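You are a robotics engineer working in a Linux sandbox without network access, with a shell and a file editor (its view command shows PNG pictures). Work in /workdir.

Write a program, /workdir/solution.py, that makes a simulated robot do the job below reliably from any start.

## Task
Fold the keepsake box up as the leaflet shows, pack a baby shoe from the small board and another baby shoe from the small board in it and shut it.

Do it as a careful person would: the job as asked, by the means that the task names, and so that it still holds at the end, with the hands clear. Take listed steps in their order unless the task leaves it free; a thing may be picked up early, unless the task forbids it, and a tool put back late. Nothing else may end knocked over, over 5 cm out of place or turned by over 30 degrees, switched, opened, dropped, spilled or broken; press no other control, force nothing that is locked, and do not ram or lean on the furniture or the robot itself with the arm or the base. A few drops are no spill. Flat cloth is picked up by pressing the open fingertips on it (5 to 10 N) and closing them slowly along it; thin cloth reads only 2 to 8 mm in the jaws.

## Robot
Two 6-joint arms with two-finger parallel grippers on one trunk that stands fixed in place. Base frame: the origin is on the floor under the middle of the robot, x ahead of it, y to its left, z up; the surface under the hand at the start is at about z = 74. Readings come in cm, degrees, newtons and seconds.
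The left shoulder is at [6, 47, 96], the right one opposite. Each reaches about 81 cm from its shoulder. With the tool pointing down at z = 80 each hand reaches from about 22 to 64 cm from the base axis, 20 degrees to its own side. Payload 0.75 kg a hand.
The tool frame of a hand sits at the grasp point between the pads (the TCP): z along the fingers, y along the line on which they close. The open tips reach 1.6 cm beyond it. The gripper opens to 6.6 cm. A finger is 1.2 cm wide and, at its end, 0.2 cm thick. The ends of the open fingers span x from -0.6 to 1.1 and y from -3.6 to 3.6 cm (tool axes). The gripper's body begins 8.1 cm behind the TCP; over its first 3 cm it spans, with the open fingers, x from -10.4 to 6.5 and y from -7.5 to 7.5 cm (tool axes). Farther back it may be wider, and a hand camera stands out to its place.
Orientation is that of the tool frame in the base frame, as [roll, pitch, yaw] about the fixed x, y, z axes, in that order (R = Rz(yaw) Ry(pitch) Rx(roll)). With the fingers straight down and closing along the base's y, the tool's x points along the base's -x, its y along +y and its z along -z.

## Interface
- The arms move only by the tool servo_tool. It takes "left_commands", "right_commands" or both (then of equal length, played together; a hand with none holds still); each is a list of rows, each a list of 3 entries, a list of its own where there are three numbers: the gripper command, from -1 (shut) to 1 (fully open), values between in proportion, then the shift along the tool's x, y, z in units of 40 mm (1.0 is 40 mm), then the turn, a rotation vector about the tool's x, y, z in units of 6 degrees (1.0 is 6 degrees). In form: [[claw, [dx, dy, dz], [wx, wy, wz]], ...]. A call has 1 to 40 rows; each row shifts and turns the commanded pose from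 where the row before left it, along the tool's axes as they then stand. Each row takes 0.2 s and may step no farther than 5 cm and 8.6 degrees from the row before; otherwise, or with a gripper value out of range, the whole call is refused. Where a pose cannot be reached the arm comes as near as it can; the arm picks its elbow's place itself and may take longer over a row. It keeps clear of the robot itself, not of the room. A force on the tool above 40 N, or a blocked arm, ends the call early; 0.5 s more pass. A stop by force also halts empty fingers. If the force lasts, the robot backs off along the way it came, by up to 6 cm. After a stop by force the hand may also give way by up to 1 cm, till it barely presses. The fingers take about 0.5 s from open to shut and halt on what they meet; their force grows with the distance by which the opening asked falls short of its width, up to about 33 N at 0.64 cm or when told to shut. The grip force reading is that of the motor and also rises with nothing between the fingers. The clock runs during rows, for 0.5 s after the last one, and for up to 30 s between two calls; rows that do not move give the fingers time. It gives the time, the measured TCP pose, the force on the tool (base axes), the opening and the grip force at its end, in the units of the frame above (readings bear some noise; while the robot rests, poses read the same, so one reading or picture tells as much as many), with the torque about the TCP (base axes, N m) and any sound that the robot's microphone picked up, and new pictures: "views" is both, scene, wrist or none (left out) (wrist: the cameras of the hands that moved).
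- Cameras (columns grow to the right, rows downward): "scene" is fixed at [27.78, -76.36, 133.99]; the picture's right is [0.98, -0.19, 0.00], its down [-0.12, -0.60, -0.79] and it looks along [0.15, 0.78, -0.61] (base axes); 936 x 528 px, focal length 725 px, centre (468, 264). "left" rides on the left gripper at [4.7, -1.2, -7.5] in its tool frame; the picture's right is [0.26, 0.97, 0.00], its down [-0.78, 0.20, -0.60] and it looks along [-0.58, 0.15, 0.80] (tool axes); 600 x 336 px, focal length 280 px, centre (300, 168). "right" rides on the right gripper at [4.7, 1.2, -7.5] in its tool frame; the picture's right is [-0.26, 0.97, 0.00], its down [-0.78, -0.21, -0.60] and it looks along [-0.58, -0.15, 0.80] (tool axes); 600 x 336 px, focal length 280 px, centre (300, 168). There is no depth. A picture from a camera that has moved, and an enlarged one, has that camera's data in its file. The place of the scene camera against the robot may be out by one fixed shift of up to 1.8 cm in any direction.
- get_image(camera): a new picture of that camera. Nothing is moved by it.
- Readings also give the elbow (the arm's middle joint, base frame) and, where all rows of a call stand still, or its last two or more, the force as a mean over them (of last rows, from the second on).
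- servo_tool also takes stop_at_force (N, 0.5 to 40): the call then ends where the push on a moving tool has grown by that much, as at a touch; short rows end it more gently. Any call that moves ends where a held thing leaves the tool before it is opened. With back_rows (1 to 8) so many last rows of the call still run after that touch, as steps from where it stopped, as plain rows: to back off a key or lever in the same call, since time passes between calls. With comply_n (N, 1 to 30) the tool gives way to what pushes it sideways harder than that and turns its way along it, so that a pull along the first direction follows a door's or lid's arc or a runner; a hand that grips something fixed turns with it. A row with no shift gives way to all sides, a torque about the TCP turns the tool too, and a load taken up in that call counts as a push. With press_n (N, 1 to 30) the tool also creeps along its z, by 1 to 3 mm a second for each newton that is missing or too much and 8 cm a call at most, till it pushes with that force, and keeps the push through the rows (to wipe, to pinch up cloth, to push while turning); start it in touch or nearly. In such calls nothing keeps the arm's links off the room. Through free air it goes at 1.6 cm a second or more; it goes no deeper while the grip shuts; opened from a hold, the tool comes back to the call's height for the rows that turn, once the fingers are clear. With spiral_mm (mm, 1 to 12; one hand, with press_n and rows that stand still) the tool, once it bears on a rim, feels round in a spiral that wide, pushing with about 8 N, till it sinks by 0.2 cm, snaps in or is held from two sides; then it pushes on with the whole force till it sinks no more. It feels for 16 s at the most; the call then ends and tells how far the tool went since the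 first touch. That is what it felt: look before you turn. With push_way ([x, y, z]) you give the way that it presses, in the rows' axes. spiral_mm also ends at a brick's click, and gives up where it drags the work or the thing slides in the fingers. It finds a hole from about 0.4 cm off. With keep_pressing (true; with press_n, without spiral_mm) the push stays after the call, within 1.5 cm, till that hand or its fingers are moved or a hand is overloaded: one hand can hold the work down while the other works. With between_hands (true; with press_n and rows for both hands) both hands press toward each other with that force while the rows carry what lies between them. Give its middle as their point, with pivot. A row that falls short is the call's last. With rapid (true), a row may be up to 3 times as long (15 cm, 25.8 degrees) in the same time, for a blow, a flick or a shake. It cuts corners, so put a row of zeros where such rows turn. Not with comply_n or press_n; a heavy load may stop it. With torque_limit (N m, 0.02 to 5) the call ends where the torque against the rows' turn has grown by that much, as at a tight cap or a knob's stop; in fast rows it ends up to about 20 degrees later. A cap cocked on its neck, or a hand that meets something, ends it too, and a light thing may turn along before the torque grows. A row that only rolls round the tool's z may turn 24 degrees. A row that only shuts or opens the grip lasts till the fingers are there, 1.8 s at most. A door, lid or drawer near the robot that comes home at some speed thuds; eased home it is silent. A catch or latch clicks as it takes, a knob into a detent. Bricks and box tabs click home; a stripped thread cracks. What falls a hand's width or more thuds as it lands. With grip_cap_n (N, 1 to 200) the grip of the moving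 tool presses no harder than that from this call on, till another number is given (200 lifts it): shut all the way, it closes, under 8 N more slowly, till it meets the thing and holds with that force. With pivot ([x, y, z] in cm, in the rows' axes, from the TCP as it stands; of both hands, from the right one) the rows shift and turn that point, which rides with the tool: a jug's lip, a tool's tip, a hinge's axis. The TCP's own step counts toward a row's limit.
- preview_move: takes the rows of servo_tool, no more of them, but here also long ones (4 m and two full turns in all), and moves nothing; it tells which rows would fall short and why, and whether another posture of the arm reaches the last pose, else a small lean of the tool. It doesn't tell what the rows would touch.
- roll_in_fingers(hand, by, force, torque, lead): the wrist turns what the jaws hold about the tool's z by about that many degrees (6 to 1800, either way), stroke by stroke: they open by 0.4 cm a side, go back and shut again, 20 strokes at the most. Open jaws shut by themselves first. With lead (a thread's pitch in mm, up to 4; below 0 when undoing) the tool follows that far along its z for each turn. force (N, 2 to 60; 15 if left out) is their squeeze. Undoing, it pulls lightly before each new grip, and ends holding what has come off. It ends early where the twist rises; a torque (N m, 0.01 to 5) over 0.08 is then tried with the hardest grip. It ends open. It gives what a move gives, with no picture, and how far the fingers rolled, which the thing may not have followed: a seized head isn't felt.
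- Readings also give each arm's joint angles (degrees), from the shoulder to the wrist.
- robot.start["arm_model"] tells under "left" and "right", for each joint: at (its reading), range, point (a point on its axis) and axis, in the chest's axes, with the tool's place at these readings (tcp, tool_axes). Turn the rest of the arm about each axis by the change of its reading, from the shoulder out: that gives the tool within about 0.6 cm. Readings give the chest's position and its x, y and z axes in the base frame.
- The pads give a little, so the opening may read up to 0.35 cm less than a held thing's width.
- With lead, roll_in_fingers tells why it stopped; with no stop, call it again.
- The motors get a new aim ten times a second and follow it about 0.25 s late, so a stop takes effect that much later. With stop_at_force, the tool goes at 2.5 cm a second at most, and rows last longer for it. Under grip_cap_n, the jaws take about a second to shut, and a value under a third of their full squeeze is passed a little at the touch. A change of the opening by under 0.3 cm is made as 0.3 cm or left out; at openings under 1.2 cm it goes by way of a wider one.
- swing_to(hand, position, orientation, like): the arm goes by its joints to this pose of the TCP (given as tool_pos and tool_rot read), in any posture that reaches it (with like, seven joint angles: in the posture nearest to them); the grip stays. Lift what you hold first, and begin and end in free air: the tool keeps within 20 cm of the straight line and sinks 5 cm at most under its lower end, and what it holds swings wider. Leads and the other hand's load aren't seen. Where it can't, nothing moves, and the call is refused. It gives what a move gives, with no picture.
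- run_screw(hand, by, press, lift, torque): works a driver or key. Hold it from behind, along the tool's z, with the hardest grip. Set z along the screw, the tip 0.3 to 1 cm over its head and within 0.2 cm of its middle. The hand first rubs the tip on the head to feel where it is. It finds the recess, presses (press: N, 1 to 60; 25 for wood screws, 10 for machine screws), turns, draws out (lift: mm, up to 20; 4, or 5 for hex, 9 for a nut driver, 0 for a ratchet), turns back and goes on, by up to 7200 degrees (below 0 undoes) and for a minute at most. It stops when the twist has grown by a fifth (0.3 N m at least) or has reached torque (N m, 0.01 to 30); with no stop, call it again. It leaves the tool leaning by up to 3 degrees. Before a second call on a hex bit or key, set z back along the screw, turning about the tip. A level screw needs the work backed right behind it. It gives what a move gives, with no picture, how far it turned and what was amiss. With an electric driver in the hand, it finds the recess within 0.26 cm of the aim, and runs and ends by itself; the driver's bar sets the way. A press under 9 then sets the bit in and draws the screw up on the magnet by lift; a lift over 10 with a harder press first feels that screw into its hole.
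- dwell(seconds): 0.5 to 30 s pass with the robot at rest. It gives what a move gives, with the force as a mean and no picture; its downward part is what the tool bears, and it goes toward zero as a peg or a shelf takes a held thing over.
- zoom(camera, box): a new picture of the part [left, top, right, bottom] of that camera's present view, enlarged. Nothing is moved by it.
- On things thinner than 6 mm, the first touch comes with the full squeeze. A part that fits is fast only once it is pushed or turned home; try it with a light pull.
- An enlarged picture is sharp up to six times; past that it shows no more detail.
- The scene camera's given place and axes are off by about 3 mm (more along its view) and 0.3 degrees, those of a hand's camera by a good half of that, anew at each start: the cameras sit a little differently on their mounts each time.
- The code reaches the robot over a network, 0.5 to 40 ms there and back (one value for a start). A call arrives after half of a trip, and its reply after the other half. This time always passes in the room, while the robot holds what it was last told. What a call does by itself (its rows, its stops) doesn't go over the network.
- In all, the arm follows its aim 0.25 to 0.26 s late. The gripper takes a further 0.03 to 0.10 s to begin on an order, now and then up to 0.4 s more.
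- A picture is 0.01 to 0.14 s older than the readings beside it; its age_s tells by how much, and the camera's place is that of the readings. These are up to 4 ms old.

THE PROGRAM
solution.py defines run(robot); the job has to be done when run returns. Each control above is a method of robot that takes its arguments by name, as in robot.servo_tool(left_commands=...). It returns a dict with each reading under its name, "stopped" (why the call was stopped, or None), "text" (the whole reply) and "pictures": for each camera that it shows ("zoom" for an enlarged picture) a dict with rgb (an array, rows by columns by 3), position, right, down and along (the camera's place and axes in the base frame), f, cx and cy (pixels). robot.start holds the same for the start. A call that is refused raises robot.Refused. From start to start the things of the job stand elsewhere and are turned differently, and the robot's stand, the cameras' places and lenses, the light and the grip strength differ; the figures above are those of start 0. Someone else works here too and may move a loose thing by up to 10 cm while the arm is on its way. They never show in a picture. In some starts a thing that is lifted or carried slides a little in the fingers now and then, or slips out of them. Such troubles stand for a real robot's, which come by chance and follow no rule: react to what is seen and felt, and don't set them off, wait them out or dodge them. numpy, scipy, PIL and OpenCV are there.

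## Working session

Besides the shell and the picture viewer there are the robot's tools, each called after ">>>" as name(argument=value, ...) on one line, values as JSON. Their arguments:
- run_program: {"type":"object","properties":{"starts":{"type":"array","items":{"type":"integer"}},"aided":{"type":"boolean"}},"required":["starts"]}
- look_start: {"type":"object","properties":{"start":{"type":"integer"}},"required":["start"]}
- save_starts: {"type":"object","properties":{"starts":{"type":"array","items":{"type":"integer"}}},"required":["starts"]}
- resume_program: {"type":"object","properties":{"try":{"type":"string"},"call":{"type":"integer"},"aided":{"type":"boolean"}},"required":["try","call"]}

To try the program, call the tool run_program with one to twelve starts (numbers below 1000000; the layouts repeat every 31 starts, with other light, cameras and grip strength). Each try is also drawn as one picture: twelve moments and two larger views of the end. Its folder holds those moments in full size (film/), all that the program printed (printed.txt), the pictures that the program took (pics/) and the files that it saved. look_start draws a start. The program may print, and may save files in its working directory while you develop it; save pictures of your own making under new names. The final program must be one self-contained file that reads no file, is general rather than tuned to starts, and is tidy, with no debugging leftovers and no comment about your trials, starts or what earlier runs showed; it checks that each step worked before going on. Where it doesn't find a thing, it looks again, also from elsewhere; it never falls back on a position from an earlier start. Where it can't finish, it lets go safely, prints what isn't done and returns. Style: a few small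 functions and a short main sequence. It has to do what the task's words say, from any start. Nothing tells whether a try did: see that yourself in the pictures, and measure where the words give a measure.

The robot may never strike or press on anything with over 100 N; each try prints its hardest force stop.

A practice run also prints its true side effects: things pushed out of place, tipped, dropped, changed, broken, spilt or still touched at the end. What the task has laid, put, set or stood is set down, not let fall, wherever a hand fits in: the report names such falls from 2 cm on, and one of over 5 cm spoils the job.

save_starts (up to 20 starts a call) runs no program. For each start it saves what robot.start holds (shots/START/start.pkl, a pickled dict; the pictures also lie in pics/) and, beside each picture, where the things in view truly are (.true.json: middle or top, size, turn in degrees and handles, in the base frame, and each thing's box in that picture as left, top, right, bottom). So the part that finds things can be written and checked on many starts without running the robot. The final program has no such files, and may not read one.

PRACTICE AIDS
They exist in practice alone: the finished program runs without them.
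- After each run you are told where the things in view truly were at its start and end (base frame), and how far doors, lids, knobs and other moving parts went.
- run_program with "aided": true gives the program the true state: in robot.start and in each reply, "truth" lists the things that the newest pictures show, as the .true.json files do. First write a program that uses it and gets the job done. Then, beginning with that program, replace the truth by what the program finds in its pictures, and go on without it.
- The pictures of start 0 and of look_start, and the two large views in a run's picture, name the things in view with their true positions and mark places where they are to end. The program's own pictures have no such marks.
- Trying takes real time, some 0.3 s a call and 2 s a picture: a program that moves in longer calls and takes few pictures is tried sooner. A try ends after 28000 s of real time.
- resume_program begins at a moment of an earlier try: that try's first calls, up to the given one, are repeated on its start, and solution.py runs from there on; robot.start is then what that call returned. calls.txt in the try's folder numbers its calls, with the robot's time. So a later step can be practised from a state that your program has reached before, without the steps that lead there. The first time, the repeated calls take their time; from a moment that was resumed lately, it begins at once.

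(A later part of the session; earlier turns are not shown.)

```bash
cd /workdir; cat src/vision.py src/shoes.py src/devhead.py src/devmain.py src/m1.py src/m3.py
```

```text
# ---------------------------------------------------------------- seeing

class View:
    """One picture, sorted by colour, with the pose of its camera."""

    def __init__(self, picture, arm=None):
        self.focal, self.centre = picture['f'], np.array([picture['cx'], picture['cy']]) - .5
        axes = np.column_stack([picture['right'], picture['down'], picture['along']])
        self.camera = self.told = pose(picture['position'], Rotation.from_matrix(axes).as_matrix())
        if arm:
            self.arm, self.joints = arm, arm.joints()
            self.camera = self.corrected(arm.offsets, arm.mount)
        red, green, blue = cv2.split(cv2.GaussianBlur(picture['rgb'].astype(np.float32), (0, 0), .7))
        total = red + green + blue + 30
        self.green, yellow = (green - red) / total, (green - blue) / total
        self.card = self.green > .09
        self.wood = (yellow - self.green > .065) & (yellow > .04) | (total > 690) & (self.green < .02)
        self.pink = (self.green + .6 * yellow < -.035) & (self.green > -.16) & (yellow < .045) & (total > 150)
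        self.votes = cv2.resize(self.card - self.wood.astype(np.float32), None, fx=.5, fy=.5, interpolation=cv2.INTER_AREA)

    def corrected(self, offsets, mount):
        """The pose of a hand camera, given the errors of the arm's joints and of the camera's mount."""
        forward = self.arm.chain.forward
        return forward(self.joints + offsets) @ np.linalg.inv(forward(self.joints)) @ self.told @ nudge(mount)

    def pixels(self, points, camera=None):
        camera = self.camera if camera is None else camera
        local = (points - camera[:3, 3]) @ camera[:3, :3]
        return self.focal * local[..., :2] / np.maximum(local[..., 2:], 1) + self.centre

    def on_level(self, pixels, z):
        """Where the rays through some pixels meet the height z."""
        rays = np.insert((pixels - self.centre) / self.focal, 2, 1, axis=-1) @ self.camera[:3, :3].T
        return self.camera[:3, 3] + rays * (z - self.camera[2, 3]) / np.minimum(rays[..., 2:], -.05)

    def facing(self, F):
        """Lifts points of the flat blank to the face of a panel that is turned to the camera."""
        return CARD * UP * (F[:3, 2] @ (self.camera[:3, 3] - F[:3, 3]) > 0)

    def silhouette(self, frames):
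        """The box as it would cover the picture, at half size."""
        mask = np.zeros(self.votes.shape, np.uint8)
        for name, F in frames.items():
            corners = self.pixels(apply(F, OUTLINES[name] + self.facing(F)))
            cv2.fillPoly(mask, [np.round(4 * corners - 2).astype(np.int32)], 1, shift=3)
        return mask

    def across(self, F, points, outward):
        """Pixels of points on a panel's outline, and the way across the outline at each."""
        at = self.pixels(apply(F, points))
        run = self.pixels(apply(F, points + .1 * np.cross(UP, outward))) - at
        normal = run[:, ::-1] * [1, -1] / (np.linalg.norm(run, axis=1, keepdims=True) + 1e-9)
        return at, normal * np.sign(np.sum(normal * (self.pixels(apply(F, points + .1 * outward)) - at), 1, keepdims=True))

    def cut_edge(self, name, F):
        """How plainly the brown cut edge of a panel shows against the card behind it."""
        points, outward = RIMS[name]
        at, normal = self.across(F, points + CARD / 2 * UP, outward)
        before, on, after = sample(self.green, at + np.array([-3.5, 0, 3.5])[:, None, None] * normal)
        beside = np.minimum(before, after)
        seen = np.sum(outward @ F[:3, :3].T * (self.camera[:3, 3] - apply(F, points)), 1) > 0
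        return np.sum(np.clip(beside - on, 0, .1) * (seen & (beside > .09) & (outward @ crease(name)[1] > -.5)))

    def edges(self, frames, reach):
        """Points on the outline of the box that find an edge between card and table within `reach` pixels.

        Gives each one's panel, its place in the blank, the pixel of the edge and the edge's normal.
        """
        mask, steps = self.silhouette(frames), np.arange(-reach - 4, reach + 4.1, .5)
        for name, F in frames.items():
            points, outward = RIMS[name]
            points = points + self.facing(F)
            at, normal = self.across(F, points, outward)
            lines = at[:, None] + steps[:, None] * normal[:, None]
            green, wood = sample(self.green, lines), sample(self.wood, lines)
            fall = np.where((green[:, 2:-14] > .09) & (wood[:, 16:] > .5), green[:, 7:-9] - green[:, 9:-7], 0)
            best = np.argmax(fall * np.exp(-.5 * (steps[8:-8] / reach) ** 2), 1)
            rows, near = np.arange(len(at)), best[:, None] + np.arange(5, 12)
            weights = np.maximum(green[rows[:, None], near - 1] - green[rows[:, None], near + 1], 1e-6)
            found = at + normal * (np.sum(weights * steps[near], 1) / weights.sum(1))[:, None]
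            covered = sample(mask, (at[:, None] + np.array([[3], [6]]) * normal[:, None]) / 2 - .25).sum(1)
            good = (fall[rows, best] > .015) & (covered < .3)
            yield name, points[good], found[good], normal[good]

    def misses(self, edges, frames, camera):
        """Distances in pixels between the edges that were found and the outline of the box."""
        points = np.vstack([apply(frames[name], points) for name, points, _, _ in edges])
        found, normal = (np.vstack([edge[i] for edge in edges]) for i in (2, 3))
        return np.sum((self.pixels(points, camera) - found) * normal, 1)


def sample(image, pixels):
    return map_coordinates(image, [pixels[..., 1], pixels[..., 0]], float, order=1)


def nudge(v):
    return pose(v[:3], rot(v[3:]))


def climb(score, start, steps, rounds):
    """Pattern search for the highest score, with steps that are halved from round to round."""
    best, top = np.array(start, float), score(start)
    for scale in .5 ** np.arange(rounds):
        moves, improved = np.vstack([np.diag(steps), -np.diag(steps)]) * scale, True
        while improved:
            improved = False
            for move in moves:
                value = score(best + move)
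                if value > top:
                    best, top, improved = best + move, value, True
    return best, top


def cover(box, views):
    """How much card, less how much table, the box covers in the pictures."""
    frames = box.frames()
    return sum(view.votes[view.silhouette(frames) > 0].sum() for view in views)


def search(box, views, starts):
    """Move the box to where it best covers the card in the pictures."""
    def score(place):
        box.place = place
        return cover(box, views)
    box.place = max((climb(score, start, [3, 3, 8], 5) for start in starts), key=lambda found: found[1])[0]


def sweep(box, views, name):
    """Turn one crease through its whole range to the angle that the pictures show."""
    expected = box.angles[name]

    def score(angle):
        box.angles[name] = angle
        edge = sum(view.cut_edge(name, box.frame(name)) for view in views)
        return cover(box, views) + 150 * edge - .4 * abs(angle - expected)
    score(max(np.arange(-40 if name in EARS else 0, 126, 2.), key=score))


def fit(box, views, names=(), slack=(.15, .25), sure=(3, 3, 6), reaches=(10, 6, 4, 3)):
    """Fit the box's place and the named creases to the edges in the pictures, each camera with some slack.

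    Gives the edges that were used in each picture.
    """
    start = np.r_[box.place, [box.angles[name] for name in names], np.zeros(6 * len(views))]
    spread = np.r_[sure, [8] * len(names), np.tile(np.repeat(slack, 3), len(views))]
    x, cameras = np.zeros(len(start)), [view.camera for view in views]

    def arrange(x):
        values = start + x * spread
        box.place = values[:3]
        box.angles.update(zip(names, values[3:]))
        for view, camera, error in zip(views, cameras, values[3 + len(names):].reshape(-1, 6)):
            view.camera = camera @ nudge(error)
        return box.frames()

    def misses(x):
        frames = arrange(x)
        return np.concatenate([view.misses(found, frames, view.camera) for view, found in zip(views, edges)])

    for reach in reaches:
        frames = arrange(x)
        edges = [list(view.edges(frames, reach)) for view in views]
        x = descend(misses, x, max(.6, reach / 4), 3)
    arrange(x)
    return edges


def descend(misses, x, noise, count):
    """Robust Gauss-Newton steps on the misses, for unknowns that are scaled to a spread of one."""
    for _ in range(count):
        r = misses(x)
        J = np.column_stack([misses(x + step) - r for step in 1e-3 * np.eye(len(x))]) / 1e-3
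        weighted = J.T / (4 * (noise ** 2 + r ** 2))
        x = x - np.linalg.solve(weighted @ J + np.eye(len(x)), weighted @ r + x)
    return x


def calibrate(box, views):
    """Find the errors of both arms' joints and camera mounts from pictures of the flat blank.

    Gives the misses, in pixels, that remain.
    """
    arms, edges = list(dict.fromkeys(view.arm for view in views)), []
    for view in views:
        seen = Box(box.place)
        search(seen, [view], [box.place])
        edges += fit(seen, [view], slack=(1.5, 4), sure=(.01, .01, .01), reaches=(24, 16, 10, 6, 4, 3))
    start = box.place.copy()

    def misses(x):
        box.place = start + 4 * x[:3]
        for arm, errors in zip(arms, x[3:].reshape(-1, 12)):
            arm.offsets, arm.mount = 2.5 * errors[:6], .17 * errors[6:]
        frames = box.frames()
        return np.concatenate([view.misses(found, frames, view.corrected(view.arm.offsets, view.arm.mount))
                               for view, found in zip(views, edges)])

    x = np.zeros(3 + 12 * len(arms))
    for noise in (20, 5, 2, 1):
        x = descend(misses, x, noise, 2)
    return misses(x)




# ---------------------------------------------------------------- the shoes

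SLOTS = (-3.6, 2.)      # where the shoes lie across the box
SHOE_MIDDLE = TABLE + 2.3


def shoes_in(view, box, filled=()):
    """The shoes in a picture, apart from those in the filled slots: middle, long axis and length of each."""
    x, y = np.meshgrid(np.arange(15, 70, .2), np.arange(-20, 55, .2), indexing='ij')
    points = np.stack([x, y, np.full(x.shape, SHOE_MIDDLE)], -1)
    u, v, _ = np.moveaxis(apply(np.linalg.inv(box.frame()), points), -1, 0)
    pink = (sample(view.pink, view.pixels(points)) > .5) & ((points - view.camera[:3, 3]) @ view.camera[:3, 2] > 2)
    for slot in filled:
        pink &= (np.abs(u) > 7.5) | (np.abs(v - slot) > 3.1)
    pink = cv2.morphologyEx(pink.astype(np.uint8), cv2.MORPH_CLOSE, np.ones((5, 5), np.uint8))
    shoes = []
    for outline in cv2.findContours(pink, cv2.RETR_EXTERNAL, cv2.CHAIN_APPROX_NONE)[0]:
        hull = cv2.moments(cv2.convexHull(outline))
        if hull['m00'] * .04 > 10:
            angle = np.arctan2(2 * hull['mu11'], hull['mu02'] - hull['mu20']) / 2
            R = rot(np.degrees(angle) * UP)
            spread = points[outline[:, 0, 1], outline[:, 0, 0]] @ R
            shoes.append((R @ (spread.min(0) + spread.max(0)) / 2, R[:, 0], np.ptp(spread, axis=0)[:2], hull['m00'] * .04))
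    return shoes


def shoe_grip(arm, middle, axis):
    """The pose that grips a shoe across its middle, leaning along it as far as the reach demands."""
    home = (arm.chain.points[1] - middle) * [1, 1, 0]
    side = axis * np.sign(axis @ (unit(home) - X))
    lean = np.interp(np.linalg.norm(home), [50, 62], [0, 25]) * (side @ unit(home))
    return tool(middle - .5 * UP, leaning(side, lean, side)), side


def overlook(rig, box, G, side, height, filled):
    """The shoes that the left hand sees from above and a little behind the pose G."""
    rig.left.swing(pose(height * UP + (1 + height / 2.5) * side) @ G, OPEN).go()
    rig.wait(.5)
    view = View(rig.picture('left'), rig.left)
    shoes = shoes_in(view, box, filled)
    keep(f'shoe{rig.robot.n:04d}', [view], got=(box.place, dict(box.angles)), truth=dict(rig.robot.known), shoes=rig.robot.shoes)
    note('shoes', *[f"{m[:2]} {np.degrees(np.arctan(a[1] / a[0])):.0f} {size} {area:.0f} |" for m, a, size, area in shoes], 'true', rig.robot.shoes)
    return shoes


def find_shoe(rig, box, filled):
    """Look round for a shoe that is not packed yet, then follow it till the hand is right over it."""
    arm = rig.left
    for x, y, side in ((36, 26, -X), (47, 30, -X), (38, 34, Y), (34, 14, -X), (30, 40, -X), (44, 14, Y)):
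        shoes = overlook(rig, box, tool([x, y, TABLE], frame(-UP, side)), side, 20, filled)
        for height in (14, 7, 7, 7, 7):
            if not shoes:
                break
            middle, axis, *_ = min(shoes, key=lambda shoe: np.linalg.norm(shoe[0] - apply(arm.pose(), TIP)))
            shoes = overlook(rig, box, *shoe_grip(arm, middle, axis), height, filled)
            for shoe in shoes:
                if height < 10 and np.linalg.norm(shoe[0] - middle) < 1.5:
                    return shoe[:2]
    raise Failure('no shoe was found')


def put_shoe(rig, box, slot, filled):
    arm = rig.left
    middle, axis = find_shoe(rig, box, filled)
    G, side = shoe_grip(arm, middle, axis)
    in_hand = np.linalg.inv(pose(middle, np.column_stack([-side, np.cross(side, UP), UP]))) @ G
    arm.to(pose(3.5 * UP) @ G).go()
    arm.to(G, step=1).go(); log('around', arm, box, ['x']); note(apply(arm.pose(), TIP) - apply(G, TIP))
    arm.to(G, width=0, rows=8).go(grip_cap_n=14); log('grip', arm, box, ['x']); note(apply(arm.pose(), TIP) - apply(G, TIP), arm.reading('grasp_force'))

    def carried(G, **how):
        if not arm.to(G, **how).go() or not 2.5 < arm.reading('grip_width') < 5.8:
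            raise Failure('the shoe is not in the jaws')
        log('carried', arm, box, ['x']); note(apply(arm.pose(), TIP) - apply(G, TIP), rig.robot.shoes)

    def target():
        return box.frame() @ pose([0, slot, SHOE_MIDDLE - TABLE - .1]) @ in_hand

    carried(pose(7.5 * UP) @ G, step=1.5)
    carried(pose(7.5 * UP) @ target())
    look(rig, box)
    carried(pose(7.2 * UP) @ target())
    carried(pose(1.2 * UP) @ target(), step=1.2)
    carried(pose(-.1 * UP) @ target(), step=.4)
    arm.stay(width=arm.reading('grip_width') + 1.3, rows=2).stay(rows=3).go(grip_cap_n=200); log('open', arm, box, ['x'])
    withdraw(arm, 7).go()


def pack_shoes(rig, box):
    for index, slot in enumerate(SLOTS):
        def done():
            if rig.left.width < 1:
                rig.left.stay(width=OPEN, rows=3).go(grip_cap_n=200)
            stand_back(rig, box)
            B = box.frame()
            shoes = overlook(rig, box, tool(apply(B, [0, slot, 2]), frame(-UP, -B[:3, 0])), -B[:3, 0], 14, SLOTS[:index])
            return any(np.all(np.abs(apply(np.linalg.inv(B), shoe[0])[:2] - [0, slot]) < [2, 1.4])
                       and abs(shoe[1] @ B[:3, 0]) > .9 for shoe in shoes)

        insist(rig, box, lambda count: put_shoe(rig, box, slot, SLOTS[:index]), done, 'a shoe is not packed')
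import pickle, os, sys
VERB=FAKE=0
np.set_printoptions(precision=1, suppress=True, linewidth=200)
NAMES={'right side':'near wall','left side':'far wall','right front ear':'near front ear','left front ear':'far front ear','right back ear':'near back ear','left back ear':'far back ear','front wall':'front','wall top':'top','inner wall':'inner','back wall':'back','lid':'lid','right lid wing':'near wing','left lid wing':'far wing','lid flap':'flap'}
OFF0 = {'left': [1.27,0.15,-0.12,-2.45,-1.14,-0.21], 'right': [-0.8,-0.15,-0.03,1.72,0.93,-2.71]}
def truth(r):
    o={}
    for t in r.get('truth') or []:
        if 'now' in t: o[NAMES[t['name'][13:]]]=t['now']
        if t['name']=='keepsake box': o['place']=[*t['centre'][:2],(t['yaw']+360)%360-180]; o['tilt']=t['tilt']
    return o
def short(o): return ' '.join(f"{''.join(w[0] for w in k.split()) if ' ' in k else k}{'g' if 'wing' in k else ''}={v:.0f}" for k,v in o.items() if k!='place' and abs(v)>.9)+f" {o.get('place')}"
RIG=[]
def log(tag,arm=None,box=None,only=None):
    r=RIG[0].last; s=''; t=truth(r)
    if only: t={k:v for k,v in t.items() if k in only or k in('place','tilt')}
    if arm: s=f"{apply(np.linalg.inv(box.frame())@arm.pose(),TIP)} F{np.array(arm.reading('ft_force'))} w{arm.reading('grip_width')}"
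    print(f"#{RIG[0].robot.n}",tag,s,short(t))
def snap(name,P=None,half=22,cam='scene'):
    rig=RIG[0]
    if (getattr(rig.robot.r,'fake',0)==1): return
    if cam!='scene': c=rig.robot.get_image(camera=cam)['pictures'][cam]
    else:
        c=rig.start['pictures']['scene']; D=np.array(P)-c['position']; d=D@c['along']; x,y=D@c['right']/d*c['f']+c['cx'],D@c['down']/d*c['f']+c['cy']; w=half*c['f']/d
        c=rig.robot.zoom(camera='scene',box=[int(v) for v in (max(0,x-w),max(0,y-w*.56),min(936,x+w),min(528,y+w*.56))])['pictures']['zoom']
    cv2.imwrite(name+'.png',c['rgb'][...,::-1])
class Counted:
    def __init__(s,r): s.r=r; s.n=0; s.start=r.start; s.Refused=r.Refused; s.known={}; s.shoes=[]
    def __getattr__(s,k):
        def f(**a):
            s.n+=1; o=getattr(s.r,k)(**a); s.known.update(truth(o)); s.shoes=[(*t['centre'],(t['yaw']+180)%180-90,t['tilt']) for t in o.get('truth') or [] if t['name']=='baby shoe'] or s.shoes
            if o.get('stopped'): print('STOP',s.n,o['stopped'][:150])
            elif k=='servo_tool' and 'short' in o['text']: print('SHORT',s.n,[l for l in o['text'].split('\n') if 'short' in l][0][:200])
            for l in o.get('text','').split('\n'):
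                if any(w in l.lower() for w in ('click','sound','heard','thud','microph')): print('SOUND',s.n,l[:200])
            return o
        return f
import builtins
def print(*a, **k):
    if FAKE: return builtins.print(*a, **k)
    with open('log.txt','a') as f: builtins.print(*a, file=f)
def note(*a): print(f'#{RIG[0].robot.n}',*[round(x,2) if isinstance(x,float) else x for x in a])
_View=View
class View(_View):
    def __init__(s,picture,arm=None):
        _View.__init__(s,picture,arm)
        s.raw=dict(picture,rgb=cv2.imencode('.jpg',picture['rgb'],[1,97])[1])
def keep(name,views,**k):
    pickle.dump(dict(k,views=[(v.raw,getattr(v,'arm',None) and v.arm.side,getattr(v,'joints',None)) for v in views],cal={a.side:(a.offsets,a.mount) for a in RIG[0].arms},start={k:v for k,v in RIG[0].start.items() if k!='pictures'}),open(name+'.pkl','wb'))
_hv=hand_views
def hand_views(rig): return [] if FAKE else _hv(rig)
_look=look
def look(rig,box,*names):
    if FAKE: return
    pred=(box.place.copy(),dict(box.angles)); out=views,edges=_look(rig,box,*names); t=rig.robot.known
    keep(f'look{rig.robot.n:04d}',views,pred=pred,truth=dict(t),names=names,got=(box.place.copy(),dict(box.angles)))
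    note('look',sys._getframe(1).f_code.co_name,[sum(len(e[1]) for e in E) for E in edges],box.place,'moved',box.place-pred[0],'err',box.place-t.get('place',box.place),*[f"{n}:{pred[1][n]:.0f}>{box.angles[n]:.0f}({t.get(n,-1):.0f})" for n in names],*[f"!{n}:{a:.0f}({t[n]:.0f})" for n,a in box.angles.items() if n in t and n not in names and abs(a-t[n])>6])
    return out
_find=find_box
def find_box(rig):
    box=spot_box(View(rig.start['pictures']['scene'])) if FAKE else _find(rig)
    RIG.append(box); return box
def setup(robot,angles=None,place=None):
    """Fresh start, or a resume with the calibration and state that the earlier try saved."""
    global FAKE
    robot=Counted(robot); resumed='scene' not in robot.start.get('pictures',{}) or robot.start['t']>0
    if resumed:
        D=pickle.load(open(open('/workdir/tmp/resume.txt').read().strip(),'rb'))
        robot.start=dict(D['start'],**robot.start); robot.n=int(open('/workdir/tmp/resume.txt').read().strip()[-8:-4])
    rig=Rig(robot); RIG[:]=[rig]
    if resumed:
        for a in rig.arms: a.offsets,a.mount=D['cal'][a.side]
        box=Box(D['got'][0]); box.angles.update(D['got'][1]); RIG.append(box); robot.known.update(D['truth'])
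    else:
        box=find_box(rig)
        if FAKE and angles: box.angles.update(angles); box.place=np.array(place,float)
    return rig,box
def run(robot):
    rig,box=setup(robot)
    stand_back(rig,box)
    fold_tray(rig,box)
    for name in ('far wing','near wing','flap'): fold_lid_edge(rig,box,name)
    note('STAGE edges')
def run(robot):
    rig,box=setup(robot); box.angles.update(LOCKED); box.locked.update(LOCKED)
    pack_shoes(rig,box); note('STAGE shoes'); stand_back(rig,box)
```

```bash
cd /workdir; grep -n "LID\b" dev/steps_ctx6.py | head; sed -n '/^LID/,$p' dev/steps_ctx6.py | head -120; cat dev/res.sh dev/t.sh dev/l.sh dev/fake.py dev/show.py dev/load.py
```

```text
304:LID = ['back', 'lid', 'flap', 'far wing', 'near wing', 'far wall', 'near wall', 'far back ear', 'near back ear', 'tilt']
328:    press(hover(left, G, 0), G, 8).go(); log('hold', left, box, LID)
331:    right.swing(G @ pose(-6 * UP), 4).to(G, step=1.5).stay(width=0, rows=6).go(); log('clamp', right, box, LID)
336:    right.go(); log(f'lift', right, box, LID)
341:    right.stay(width=5, rows=3).go(); log('open', right, box, LID)
342:    right.shift(-6 * right.goal()[:3, 2]).go(); look(rig, box); log('rest', right, box, LID)
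359:    hover(right, pose(-4 * outward) @ G, 0, 9).shift(-9 * UP).to(G).go(); log('behind', right, box, LID)
362:    right.to(**behind(-4.9, 9.3, 50, OPEN), step=.7).go(); log(f'push', right, box, LID)
363:    left.stay(load=0).shift(2 * UP + 1 * outward).shift(7 * outward + 5 * UP).go(); log('left off', right, box, LID)
365:        right.follow(**behind(-4.1, 8.4, 50, OPEN), load=-5 * UP, step=.7); log(f'push', right, box, LID)
LID = ['back', 'lid', 'flap', 'far wing', 'near wing', 'far wall', 'near wall', 'far back ear', 'near back ear', 'tilt']


def swung(box, angle):
    """Set the back wall and the lid for a total turn of the lid."""
    back = min(max(.55 * angle, angle - 14), 88)
    box.angles.update(back=back, lid=angle - back)


def fold_flap(rig, box, peak=95):
    left, right = rig.arms
    hold(box, left, (0, -18.5), 32, force=17).go()
    hook(rig, box, right, 'flap', X, -.5, SWING_UP[:2] + [(55, 19, 14, 0, 2, .4, 0, 2), (peak, 22, 8, 0, 0, 1, 0, 3)])
    park(right); park(withdraw(left)).go(); look(rig, box)


def shut_lid(rig, box):
    left, right = rig.arms
    ACT = ['flap', 'lid', 'top', 'inner', 'front']
    carry(rig, box, [35, -5, 0])
    B = box.frame()
    along, outward = B[:3, 0], B[:3, 1]
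    slanted = leaning(outward, 35, -outward)
    G = tool(apply(B, [0, 7.3, 5.9]), slanted)
    press(hover(left, G, 0), G, 8).go(); log('hold', left, box, LID)
    grip = tool([0, -31, CARD / 2], frame(Y, -X))
    G = box.frame('flap') @ grip
    right.swing(G @ pose(-6 * UP), 4).to(G, step=1.5).stay(width=0, rows=6).go(); log('clamp', right, box, LID)
    right.free = False
    for angle in np.linspace(0, 75, 14)[1:]:
        swung(box, angle)
        right.to(box.frame('flap') @ grip)
    right.go(); log(f'lift', right, box, LID)
    rig.wait(3)
    for a in np.linspace(70, 35, 6):
        swung(box, a)
        right.to(box.frame('flap') @ grip)
    right.stay(width=5, rows=3).go(); log('open', right, box, LID)
    right.shift(-6 * right.goal()[:3, 2]).go(); look(rig, box); log('rest', right, box, LID)
    start = box.angles['back'] + box.angles['lid']

    def behind(v, z, lean, width):
        return dict(G=tool(apply(B, [0, v, z]), leaning(-outward, lean, -along), width / 2 * Y), width=width)

    def on_lid(angle, clear=0):
        swung(box, angle)
        spot = np.interp(angle, [30, 65, 120], [-27.5, -27, -19.9])
        _, v, z = apply(np.linalg.inv(B) @ box.frame('lid'), [0, spot, -.2 - clear])
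        return behind(v, z, np.interp(angle, [30, 80, 120], [40, 30, 50]), np.interp(angle, [70, 115], [0, OPEN]))

    def on_flap(lid, flap, at, clear=0):
        box.angles.update(back=90, lid=lid, flap=flap)
        return tool(apply(box.frame('flap'), [0, -28.97 - at, -clear]), slanted, X / 2)

    G = on_lid(start, 1)['G']
    hover(right, pose(-4 * outward) @ G, 0, 9).shift(-9 * UP).to(G).go(); log('behind', right, box, LID)
    for a in np.linspace(start, 120, 20)[1:]:
        right.to(**on_lid(a), step=1.5)
    right.to(**behind(-4.9, 9.3, 50, OPEN), step=.7).go(); log(f'push', right, box, LID)
    left.stay(load=0).shift(2 * UP + 1 * outward).shift(7 * outward + 5 * UP).go(); log('left off', right, box, LID)
    for _ in range(2):
        right.follow(**behind(-4.1, 8.4, 50, OPEN), load=-5 * UP, step=.7); log(f'push', right, box, LID)
    first = box.angles['flap']
    left.to(on_flap(57, first, 3, 3), step=1.5).go(); log('front', left, box, LID); snap('s0', apply(B, [0, 3, 6]), 18)
    stages = [(57, first, 3, 0, 0), (58, 80, 3, 4, 2), (61, 105, 3, 7, 2), (72, 110, 3, 7, 3), (79, 103, 1.7, 7, 2)]
    for lid, flap, at, push in between(stages):
        G = on_flap(lid, flap, at)
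        load = push * box.frame('flap')[:3, 2]
        right.to(pose(right.lead) @ behind(-4.1, 5.9 + 4 / np.tan(np.radians(lid)), 50, OPEN)['G'], load=(load @ outward) * -outward - 3 * UP, rows=3)
        left.follow(G, load=load, step=.7, rows=3); log(f'tuck{lid:.0f},{flap:.0f} lead{left.lead}', left, box, LID); log('', right, box, ['x'])
    snap('s2', apply(B, [0, 3, 6]), 18)
    left.shift(3 * outward + 1 * UP, load=0, step=1); right.stay(load=-6 * UP).go(); log('left off', right, box, LID)
    left.lead = np.zeros(3)
    G = tool(apply(B, [0, 5.5, 6]), slanted)
    left.shift(3 * UP).to(pose(4 * UP) @ G).to(G, load=-3 * UP, step=.5).stay(load=-9 * UP, rows=3).go(); log('press', left, box, LID)
    park(withdraw(right)).go(); log('press', left, box, LID)
    rig.wait(5); log('press', left, box, LID)
    park(withdraw(left)).go(); refresh(rig, box); log('shut', None, box, LID)
    rig.wait(30); refresh(rig, box); log('shut', None, box, LID); snap('end', apply(B, [0, 3, 6]), 18)
#!/bin/bash
# res.sh rundir looknumber
echo /workdir/runs/$1/look$(printf %04d $2).pkl > /workdir/tmp/resume.txt; ls $(cat /workdir/tmp/resume.txt); sed -n "$2p" /workdir/runs/$1/calls.txt | cut -c1-100; wc -l /workdir/runs/$1/calls.txt
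#!/bin/bash
# t.sh run-prefix regex width
cd /workdir; for d in runs/$1*; do echo "== $d"; grep -E "${2:-TROUBLE|LOST|STOP|SOUND|STAGE|SHORT|Not done|>|peak}" $d/log.txt | sed -E 's/ moved \[[^]]*\]//; s/look (stand_back|approach|action|steady|latch)/L/; s/stopped in row//' | cut -c1-${3:-170}; tail -3 $d/printed.txt | cut -c1-200; done
#!/bin/bash
# l.sh pattern [n]
cd /workdir; f=$(ls -d runs/* | tail -1); grep -E "$1" $f/log.txt | cut -c1-${3:-190} | tail -${2:-60}
import sys,pickle,numpy as np,importlib,io,contextlib
sys.path.insert(0,'/workdir'); sys.path.insert(0,'/workdir/dev')
import solution as S
S.FAKE=1; S.ACTIVE=[]
from scipy.spatial import cKDTree
import itertools
def hullpts(a,b,n=6):
    out=[]
    for s in np.linspace(0,1,n):
        x0,x1,y0,y1,z=np.array(a)*(1-s)+np.array(b)*s
        for x in np.linspace(x0,x1,max(2,int(abs(x1-x0)/1.)+1)):
            for y in np.linspace(y0,y1,max(2,int(abs(y1-y0)/1.)+1)): out.append((x,y,z))
    return np.array(out)
def hand(w,side):
    s=1 if side=='right' else -1; P={}
    for f in (1,-1):
        P[f'finger{f}']=np.vstack([hullpts((-.2,.8,f*w/2,f*(w/2+.25),1.6),(-2.4,2.8,f*(w/2+.5),f*(w/2+2.9),-4.1),8),hullpts((-2.4,2.8,f*(w/2+.5),f*(w/2+2.9),-4.1),(-2.4,2.8,f*(w/2+.5),f*(w/2+2.9),-8.1),4)])
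    P['rail']=hullpts((-2.6,2.6,-7.5,7.5,-8.1),(-2.6,2.6,-7.5,7.5,-10.6),3)
    P['body']=hullpts((-3,3,-3,3,-10.6),(-3,3,-3,3,-23),10)
    P['cam']=hullpts((3.4,6.5,s*1.2-1.3,s*1.2+1.3,-7.2),(3.4,6.5,s*1.2-1.3,s*1.2+1.3,-10.2),3)
    P['mount']=hullpts((-10.8,-2,-2.5,2.5,-8.3),(-10.8,-2,-2.5,2.5,-14),5)
    return np.vstack(list(P.values())),np.concatenate([[k]*len(v) for k,v in P.items()])
SG=np.array(list(itertools.product((1,-1),repeat=6))).T
def phantom(ch,q):
    T,J=ch.jacobian(q); J=J.copy(); J[:3]/=100
    return np.linalg.norm((np.linalg.inv(J.T)[:3]*(S.LAG+[0,.008*q[1],0,0,0,0])/S.GIVE)@SG,axis=0).max()
class Fake:
    fake=1
    class Refused(Exception): pass
    def __init__(s,n,state=None):
        s.start=pickle.load(open(f'/workdir/shots/{n}/start.pkl','rb')); s.ch={a:S.Chain(s.start,a) for a in('left','right')}
        s.q={a:np.array(s.start[a+'_joint angles'])[S.JOINTS] for a in s.ch}; s.w={a:6.6 for a in s.ch}; s.T={a:s.ch[a].forward(s.q[a]) for a in s.ch}; s.n=0; s.t=0; s.trace=[]
        s.start=dict(s.start,**s.reply())
    def reply(s):
        r={'stopped':None,'text':''}
        for a in s.ch:
            q=s.q[a]
            if S.RIG and s.n:
                ar=getattr(S.RIG[0],a); q=q-(ar.bend+(S.LAG+[0,.008*q[1],0,0,0,0])*ar.way)
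            r[a+'_tool_pos']=s.ch[a].forward(q)[:3,3]; r[a+'_joint angles']=np.insert(q,2,0); r[a+'_grip_width']=max(s.w[a],.3); r[a+'_ft_force']=np.zeros(3); r[a+'_grasp_force']=20
        return r
    def dwell(s,seconds): s.t+=seconds; return s.reply()
    def servo_tool(s,left_commands=None,right_commands=None,**o):
        f=sys._getframe(); S.ACTIVE[:]=[]
        while f:
            if f.f_code.co_name in('raise_panel','turn_ear'): S.ACTIVE+=[f.f_locals['name']]+['front','top']*(f.f_locals['name']=='inner')
            if f.f_code.co_name=='roll_over': S.ACTIVE+=['front','top','inner','near front ear']
            S.ACTIVE+=list(f.f_locals.get('ACT',[])); f=f.f_back
        s.n+=1; C={'left':left_commands,'right':right_commands}; W={}
        def warn(k,v,txt):
            if k not in W or v<W[k][0]: W[k]=(v,txt)
        n=len(left_commands or right_commands); s.t+=.2*n+.5
        for i in range(n):
            pts={}
            for a in s.ch:
                if C[a]:
                    c,d,r=C[a][i]; assert np.linalg.norm(d)*4<5 and np.linalg.norm(r)*6<8.6,(s.n,d,r)
                    s.T[a]=s.T[a]@S.pose(np.array(d)*4,S.rot(np.array(r)*6)); s.w[a]=(c+1)*3.3
                    s.q[a],m=s.ch[a].inverse(s.T[a],s.q[a]); q=s.q[a]
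                    if m>.1: warn(a+'miss',-m,f'{a} miss {m:.1f}')
                    if abs(q[4])<7: warn(a+'pitch',abs(q[4]),f'{a} pitch {q[4]:.0f}')
                    ph=phantom(s.ch[a],q)
                    if ph>33.5: warn(a+'ph',-ph,f'{a} phantom {ph:.0f} q{q.round(0)} at {s.T[a][:3,3].round(0)}')
                    if abs(q[5])>168: warn(a+'roll',-abs(q[5]),f'{a} roll {q[5]:.0f}')
                    d=np.linalg.norm(s.T[a][:3,3]-20*s.T[a][:3,2]-s.ch[a].points[1])
                ar=[x for x in S.RIG[0].arms if x.side==a][0]
                T=s.ch[a].forward(s.q[a]-(ar.bend+S.LAG*ar.way)*1) if ar.load.any() else s.T[a]
                P,N=hand(s.w[a],a); P=S.apply(T,P); pts[a]=(P,N)
                if C[a]:
                    k=(P[:,0]<19)&(P[:,2]<84)
                    if k.any(): warn(a+'stand',P[k,0].min(),f'{a} {N[k][0]} near stand x={P[k,0].min():.1f} z={P[k,2].min():.1f}')
                    lf=51+(P[:,2]-74)*.5-P[:,0]; k=(lf<-2.1)&(abs(P[:,1])<20)
                    if k.any(): warn(a+'leaf',lf[k].min(),f'{a} {N[k][0]} leaflet {lf[k].min():.1f}')
                    body=np.array(['finger' not in x for x in N])
                    if P[body,2].min()<75.5: warn(a+'table',P[body,2].min(),f'{a} body z {P[body,2].min():.1f}')
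                    k=(P[:,1]>17)&(P[:,2]<79)
                    if k.any(): warn(a+'shoe',P[k,2].min(),f'{a} {N[k][0]} in shoe zone y={P[k,1].max():.1f} z={P[k,2].min():.1f}')
            box=S.RIG[1]
            for a in s.ch:
                if not C[a]: continue
                P,N=pts[a]
                for nm in box.angles:
                    F=box.frame(nm)
                    if abs(F[2,2])>.97 and F[2,3]<74.5: continue
                    if nm in S.ACTIVE: continue
                    L=S.apply(np.linalg.inv(F),P); o=np.array(S.PANELS[nm][3]); lo,hi=np.r_[o.min(0),0],np.r_[o.max(0),.3]
                    d=np.linalg.norm(np.maximum(0,np.maximum(lo-L,L-hi)),axis=1)
                    for j in np.nonzero(d<.55)[0]: d[j]=np.hypot(max(0,abs(L[j,2]-.15)-.15),max(0,-S.cv2.pointPolygonTest(o.astype(np.float32),(float(L[j,0]),float(L[j,1])),True)))
                    k=d.argmin()
                    if d[k]<.55: warn(a+nm,d[k],f'{a} {N[k]} {d[k]:.1f} from {nm}')
            d,j=cKDTree(pts['left'][0]).query(pts['right'][0],distance_upper_bound=3); k=d.argmin()
            if d[k]<1.6: warn('hands',d[k],f"hands {d[k]:.1f} L.{pts['left'][1][j[k]]} R.{pts['right'][1][k]} row{i}/{n}")
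        if W:
            f=sys._getframe(); st=[]
            while f:
                if f.f_code.co_filename.endswith('solution.py') and f.f_code.co_name not in('f','go','run','insist','action','follow','fold_tray','done'): st.append(f'{f.f_code.co_name}:{f.f_lineno}')
                f=f.f_back
            print('!!',s.n,'<'.join(st),'; '.join(v[1] for v in W.values()),file=sys.stderr)
        return s.reply()
if __name__=='__main__':
    f=Fake(int(sys.argv[1]) if len(sys.argv)>1 else 0)
    with contextlib.redirect_stdout(io.StringIO()) as o:
        try: S.run(f)
        except S.Failure as e:
            import traceback; print('FAIL',e,[f'{x.name}:{x.lineno}' for x in traceback.extract_tb(e.__traceback__)][2:],file=sys.stderr)
    print('calls',f.n,'time',f.t, o.getvalue().strip().split('\n')[-1][:200])
sys_path=__import__('sys').path.insert(0,'/workdir/dev')
from load import *
# show.py mode look files...   mode: raw|got|true
ims=[]
for f in sys.argv[2:]:
    D,rig,views=load(f); box=Box(D['got'][0]); box.angles.update(D['got'][1])
    if sys.argv[1]=='true': box.angles.update({k:v for k,v in D['truth'].items() if k in box.angles})
    for v in views:
        im=draw(v,None if sys.argv[1]=='raw' else box,None if sys.argv[1]=='raw' else list(v.edges(box.frames(),3)),s=4/3); ims.append(im)
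if len(ims)%2: ims.append(ims[0]*0)
cv2.imwrite('/workdir/tmp/a.png',np.vstack([np.hstack(ims[i:i+2]) for i in range(0,len(ims),2)]))
import sys,pickle,time,json,glob; sys.path.insert(0,'/workdir')
import solution as S
from solution import *
S.FAKE=1
print=builtins.print
def load(f,cal=True):
    D=pickle.load(open(f,'rb'))
    class R: start=D['start']
    rig=Rig(R); views=[]
    if cal:
        for a in rig.arms: a.offsets,a.mount=D['cal'][a.side]
    for raw,side,q in D['views']:
        p=dict(raw,rgb=cv2.imdecode(raw['rgb'],1)); arm=side and getattr(rig,side)
        if arm: arm.joints=lambda q=q: q
        v=S._View(p,arm); v.rgb=p['rgb']; views.append(v)
    return D,rig,views
def draw(v,box,edges=None,s=2):
    im=cv2.resize(v.rgb[...,::-1],None,fx=s,fy=s,interpolation=cv2.INTER_CUBIC)
    for n,F in (box.frames() if box else {}).items():
        cv2.polylines(im,[np.round(((v.pixels(apply(F,OUTLINES[n]+v.facing(F)))+.5)*s-.5)*8).astype(np.int32)],True,(0,0,255),1,16,3)
    for e in edges or []:
        for p in e[2]: cv2.circle(im,tuple(np.round((p+.5)*s-.5).astype(int)),2,(0,255,255),-1)
    return im
```

View /workdir/start0/pics/000_scene.png

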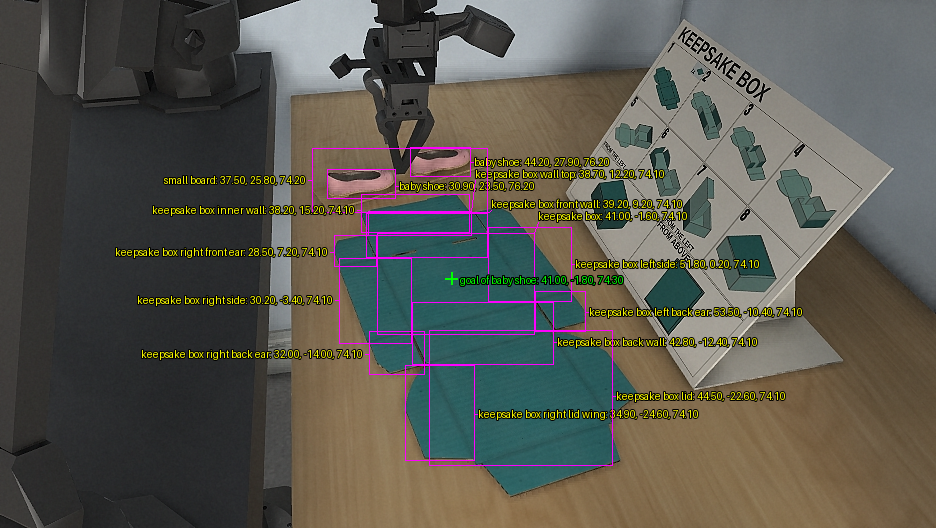

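```bash
cd /workdir; ls runs | tail -22; grep -l "tuck" runs/*/log.txt runs/*/printed.txt 2>/dev/null | tail -3; ls tmp/*.png | head -50
```

```text
045_start0
046_start0
047_start0
048_start0
049_start0
050_start0
051_start0
052_start0
053_start0
054_start0
055_start0
056_start0
057_start0
057_start12
057_start13
057_start2
057_start4
057_start7
058_start0
059_start13
059_start4
060_start13
runs/055_start0/log.txt
runs/056_start0/log.txt
tmp/a.png
tmp/b.png
tmp/m0.png
tmp/m12.png
tmp/m16.png
tmp/m4.png
tmp/m8.png
```

```bash
cd /workdir; sed -n '/hold/,$p' runs/056_start0/log.txt | tail -45 | cut -c1-230; ls runs/056_start0 runs/056_start0/film
```

```text
#5 hold [-0.2  7.6  6.1] F[ 1.7  0.5 13.9] w0.0 nw=90 fw=89 nbe=87 fbe=83 fwg=100 flap=52 nwg=94 [35.2, -4.2, 0.0]
#6 clamp [  0.3 -29.9   1.8] F[-2.1 -1.2  0.8] w0.19 flap=52 fwg=100 nwg=94 nw=90 fw=89 nbe=87 fbe=83 [35.2, -4.1, 0.0]
#7 lift [  0.1 -14.1  21.1] F[-1.6 -4.7  0. ] w0.19 flap=53 lid=14 fwg=99 nwg=94 nw=90 fw=89 nbe=88 fbe=87 back=60 [35.2, -4.2, 0.0]
#9 open [ -0.2 -26.2  13. ] F[2.5 1.4 0.2] w4.98 flap=53 fwg=99 nwg=94 nw=90 fw=89 nbe=88 fbe=87 back=24 [35.2, -4.2, 0.0]
#10 rest [ -0.3 -26.3  19. ] F[ 0.7 -1.  -1.5] w4.98 flap=53 nw=90 fw=89 fwg=99 nwg=94 nbe=88 fbe=87 back=24 [35.2, -4.2, 0.0]
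#11 behind [ -0.2 -26.6   5.7] F[-1.9 -0.7  1.7] w0.0 flap=53 fwg=99 nwg=94 nw=90 fw=89 back=24 nbe=88 fbe=87 [35.2, -4.2, 0.0]
#12 push [ 0.2 -7.1  7. ] F[-1.1 -1.8  4.2] w6.57 back=90 lid=41 fbe=90 nbe=90 fwg=99 flap=52 nwg=94 fw=89 nw=90 [35.2, -4.2, 0.0]
#13 left off [ 0.2 -7.1  6.9] F[ 0.3 -1.2  3.6] w6.57 back=90 lid=42 fbe=90 nbe=90 fwg=99 nwg=94 fw=89 flap=52 nw=90 [35.2, -4.2, 0.0]
#14 push [ 0.1 -6.6  5.6] F[-1.2 -0.9  3.5] w6.57 back=90 fbe=90 nbe=90 lid=59 flap=52 fwg=99 nwg=94 fw=89 nw=90 [35.2, -4.2, 0.0]
#15 push [-0.2 -6.3  5.8] F[ 0.  -1.8 -0.3] w6.57 back=90 fbe=90 nbe=90 lid=56 flap=52 fwg=99 nwg=94 fw=89 nw=90 [35.0, -3.7, -1.0]
#16 front [-0.2  9.2 15.5] F[-1.7  1.9 -0.4] w0.0 back=90 flap=52 fbe=90 nbe=90 lid=55 fwg=99 nwg=94 fw=89 nw=90 [35.0, -3.6, -1.0]
#18 tuck58,66 lead[-0.1 -0.1  0.1] [ 0.1  7.9 12. ] F[-2.5  3.5  2.4] w0.0 flap=74 back=89 fbe=90 lid=58 nbe=90 fwg=99 nwg=94 fw=89 nw=90 [35.1, -3.6, -1.0]
#18  [-0.2 -5.9  6.1] F[-0.3 -1.  -0.3] w6.54  [35.1, -3.6, -1.0]
#19 tuck58,80 lead[-0.1 -0.1  0.1] [ 0.   7.3 11.3] F[-0.8  4.3  2.2] w0.0 flap=88 back=88 lid=59 fbe=90 nbe=90 fwg=99 nwg=94 fw=89 nw=90 [35.1, -3.7, -1.0]
#19  [-0.1 -5.7  6.2] F[-0.9 -2.8  0.2] w6.57  [35.1, -3.7, -1.0]
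#20 tuck60,92 lead[-0.1  0.   0.1] [ 0.   6.9 10.5] F[-1.4  4.9  2. ] w0.0 flap=102 back=89 fbe=90 lid=59 nbe=90 fwg=99 nwg=94 fw=89 nw=90 [35.1, -3.7, -1.0]
#20  [-0.1 -5.7  6. ] F[-1.3 -4.6  6.5] w6.57  [35.1, -3.7, -1.0]
#21 tuck61,105 lead[0.2 0.2 0. ] [-0.6  6.2 10.1] F[-1.6  5.3  0.8] w0.0 flap=120 back=90 fbe=90 lid=58 nbe=90 fwg=99 nwg=94 fw=89 nw=90 [35.0, -3.6, 0.0]
#21  [-0.1 -5.5  6. ] F[-2.3 -6.5  7.2] w6.61  [35.0, -3.6, 0.0]
#22 tuck65,107 lead[ 0.5  0.5 -0.2] [-0.3  6.3  9.2] F[-1.4  2.1  1. ] w0.0 flap=123 back=90 fbe=90 lid=59 nbe=90 fwg=99 nwg=94 fw=89 nw=90 [35.0, -3.4, 0.0]
#22  [-0.  -5.3  5.8] F[-1.7 -5.3  7.4] w6.61  [35.0, -3.4, 0.0]
#23 tuck68,108 lead[ 0.5  0.8 -0.2] [-0.1  6.5  8.1] F[1.  0.9 1.4] w0.0 flap=123 back=90 fbe=90 lid=61 nbe=90 fwg=99 nwg=94 fw=89 nw=90 [35.0, -3.3, 0.0]
#23  [-0.  -5.3  5.6] F[-0.7 -4.8  6.8] w6.61  [35.0, -3.3, 0.0]
#24 tuck72,110 lead[ 0.6  0.9 -0.3] [-0.1  6.7  7.2] F[0.2 0.5 0.7] w0.0 flap=122 back=90 fbe=90 nbe=90 lid=65 fwg=99 nwg=94 fw=89 nw=90 [35.0, -3.3, 0.0]
#24  [-0.  -5.3  5.2] F[-0.1 -4.1  6.8] w6.61  [35.0, -3.3, 0.0]
#25 tuck76,106 lead[ 0.6  0.9 -0.3] [0.  7.1 6.8] F[-0.5  1.1  0.1] w0.0 flap=119 back=90 fbe=90 nbe=90 lid=68 fwg=99 nwg=94 fw=89 nw=90 [35.0, -3.3, 0.0]
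#25  [-0.  -5.2  5. ] F[-0.2 -5.   6.8] w6.61  [35.0, -3.3, 0.0]
#26 tuck79,103 lead[ 0.6  1.  -0.3] [-0.   7.3  6.6] F[-0.2  1.1  0.5] w0.0 flap=117 back=90 fbe=90 nbe=90 lid=71 fwg=99 nwg=94 fw=89 nw=90 [35.0, -3.3, 0.0]
#26  [-0.  -5.2  4.8] F[-1.6 -3.9  7.7] w6.61  [35.0, -3.3, 0.0]
#28 left off [-0.4 -6.   3.8] F[0.2 3.1 4.1] w6.61 back=87 fbe=89 nbe=90 flap=92 lid=87 fwg=99 nwg=94 fw=89 [34.8, -3.6, 0.0]
#29 press [-0.2  5.7  5.5] F[ 2.2 -0.6  8.6] w0.0 back=88 flap=86 fbe=90 nbe=90 lid=94 fwg=99 fw=90 nwg=94 [34.8, -3.6, 0.0]
#30 press [-0.2  5.7  5.5] F[ 0.5  0.3 10. ] w0.0 flap=86 lid=94 fwg=99 fw=90 nwg=94 nw=90 back=89 fbe=90 [34.8, -3.6, 0.0]
#31 press [-0.2  5.7  5.5] F[ 0.4 -0.1 10.1] w0.0 flap=86 lid=94 fwg=99 fw=90 nwg=94 nw=90 back=89 fbe=90 [34.8, -3.6, 0.0]
#33 shut  back=88 fbe=90 lid=94 flap=85 fwg=99 fw=90 nwg=94 [34.8, -3.6, 0.0]
#35 shut  back=88 fbe=90 lid=94 fwg=99 flap=85 fw=90 nwg=94 [34.8, -3.6, 0.0]
runs/056_start0:
calls.txt
end.png
film
film.png
log.txt
pics
printed.txt
s0.png
s2.png
solution.py

runs/056_start0/film:
00_789s.png
01_831s.png
02_831s.png
03_875s.png
04_875s.png
05_923s.png
06_923s.png
07_976s.png
08_976s.png
09_1006s.png
10_1006s.png
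11_1006s.png
```

View /workdir/runs/056_start0/film.png

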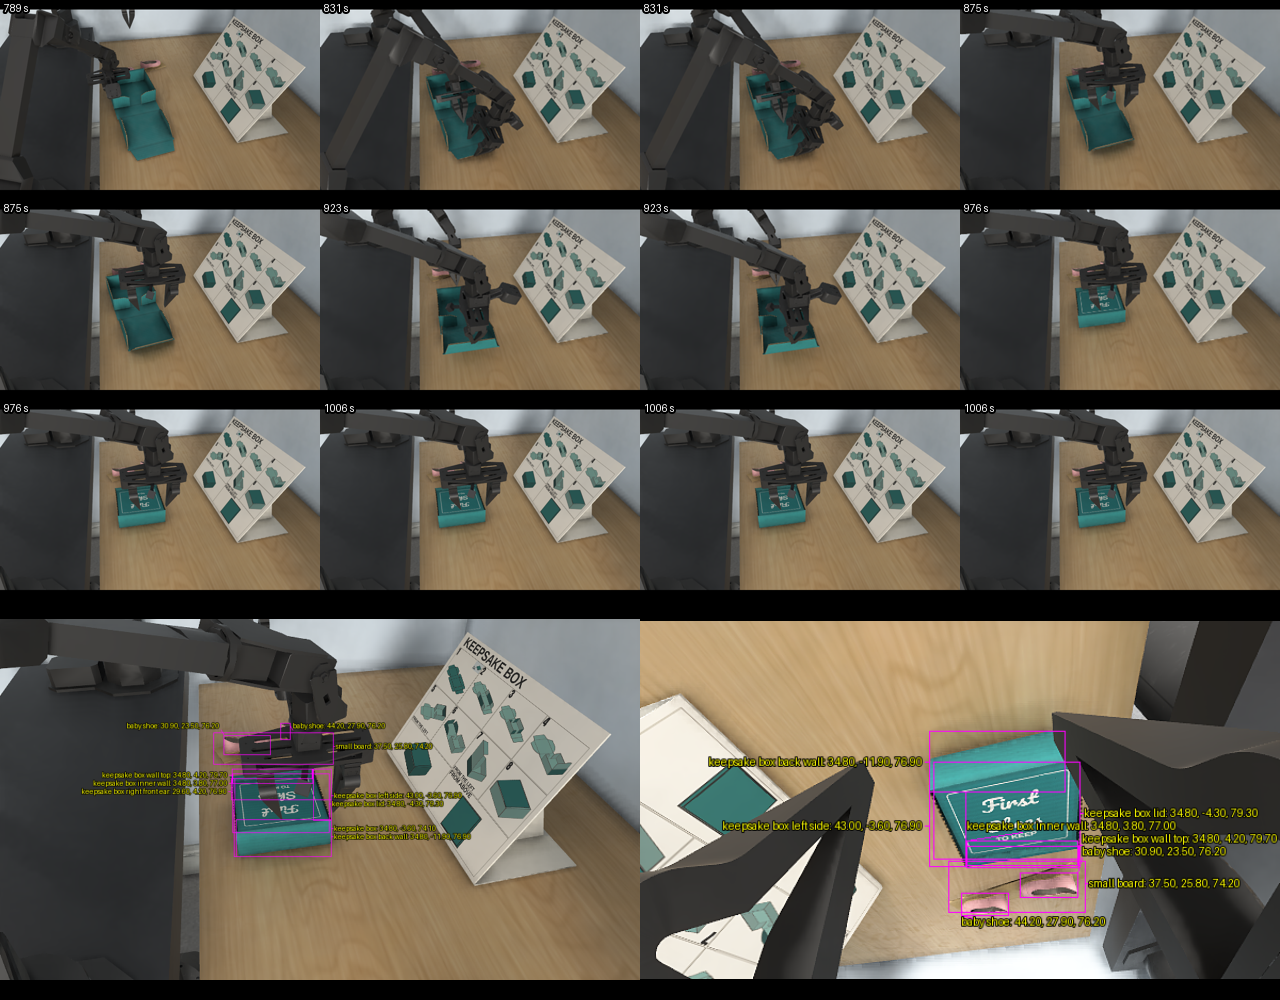

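```bash
cd /workdir; python3 - <<'E'
import cv2,numpy as np
a=[cv2.imread(f'runs/056_start0/{n}.png') for n in ('s0','s2','end')]
a=[cv2.resize(x,(640,360)) for x in a]
cv2.imwrite('tmp/a.png',np.vstack([np.hstack(a[:2]),np.hstack([a[2],a[2]*0])]))
E
```

```text
(no output)
```

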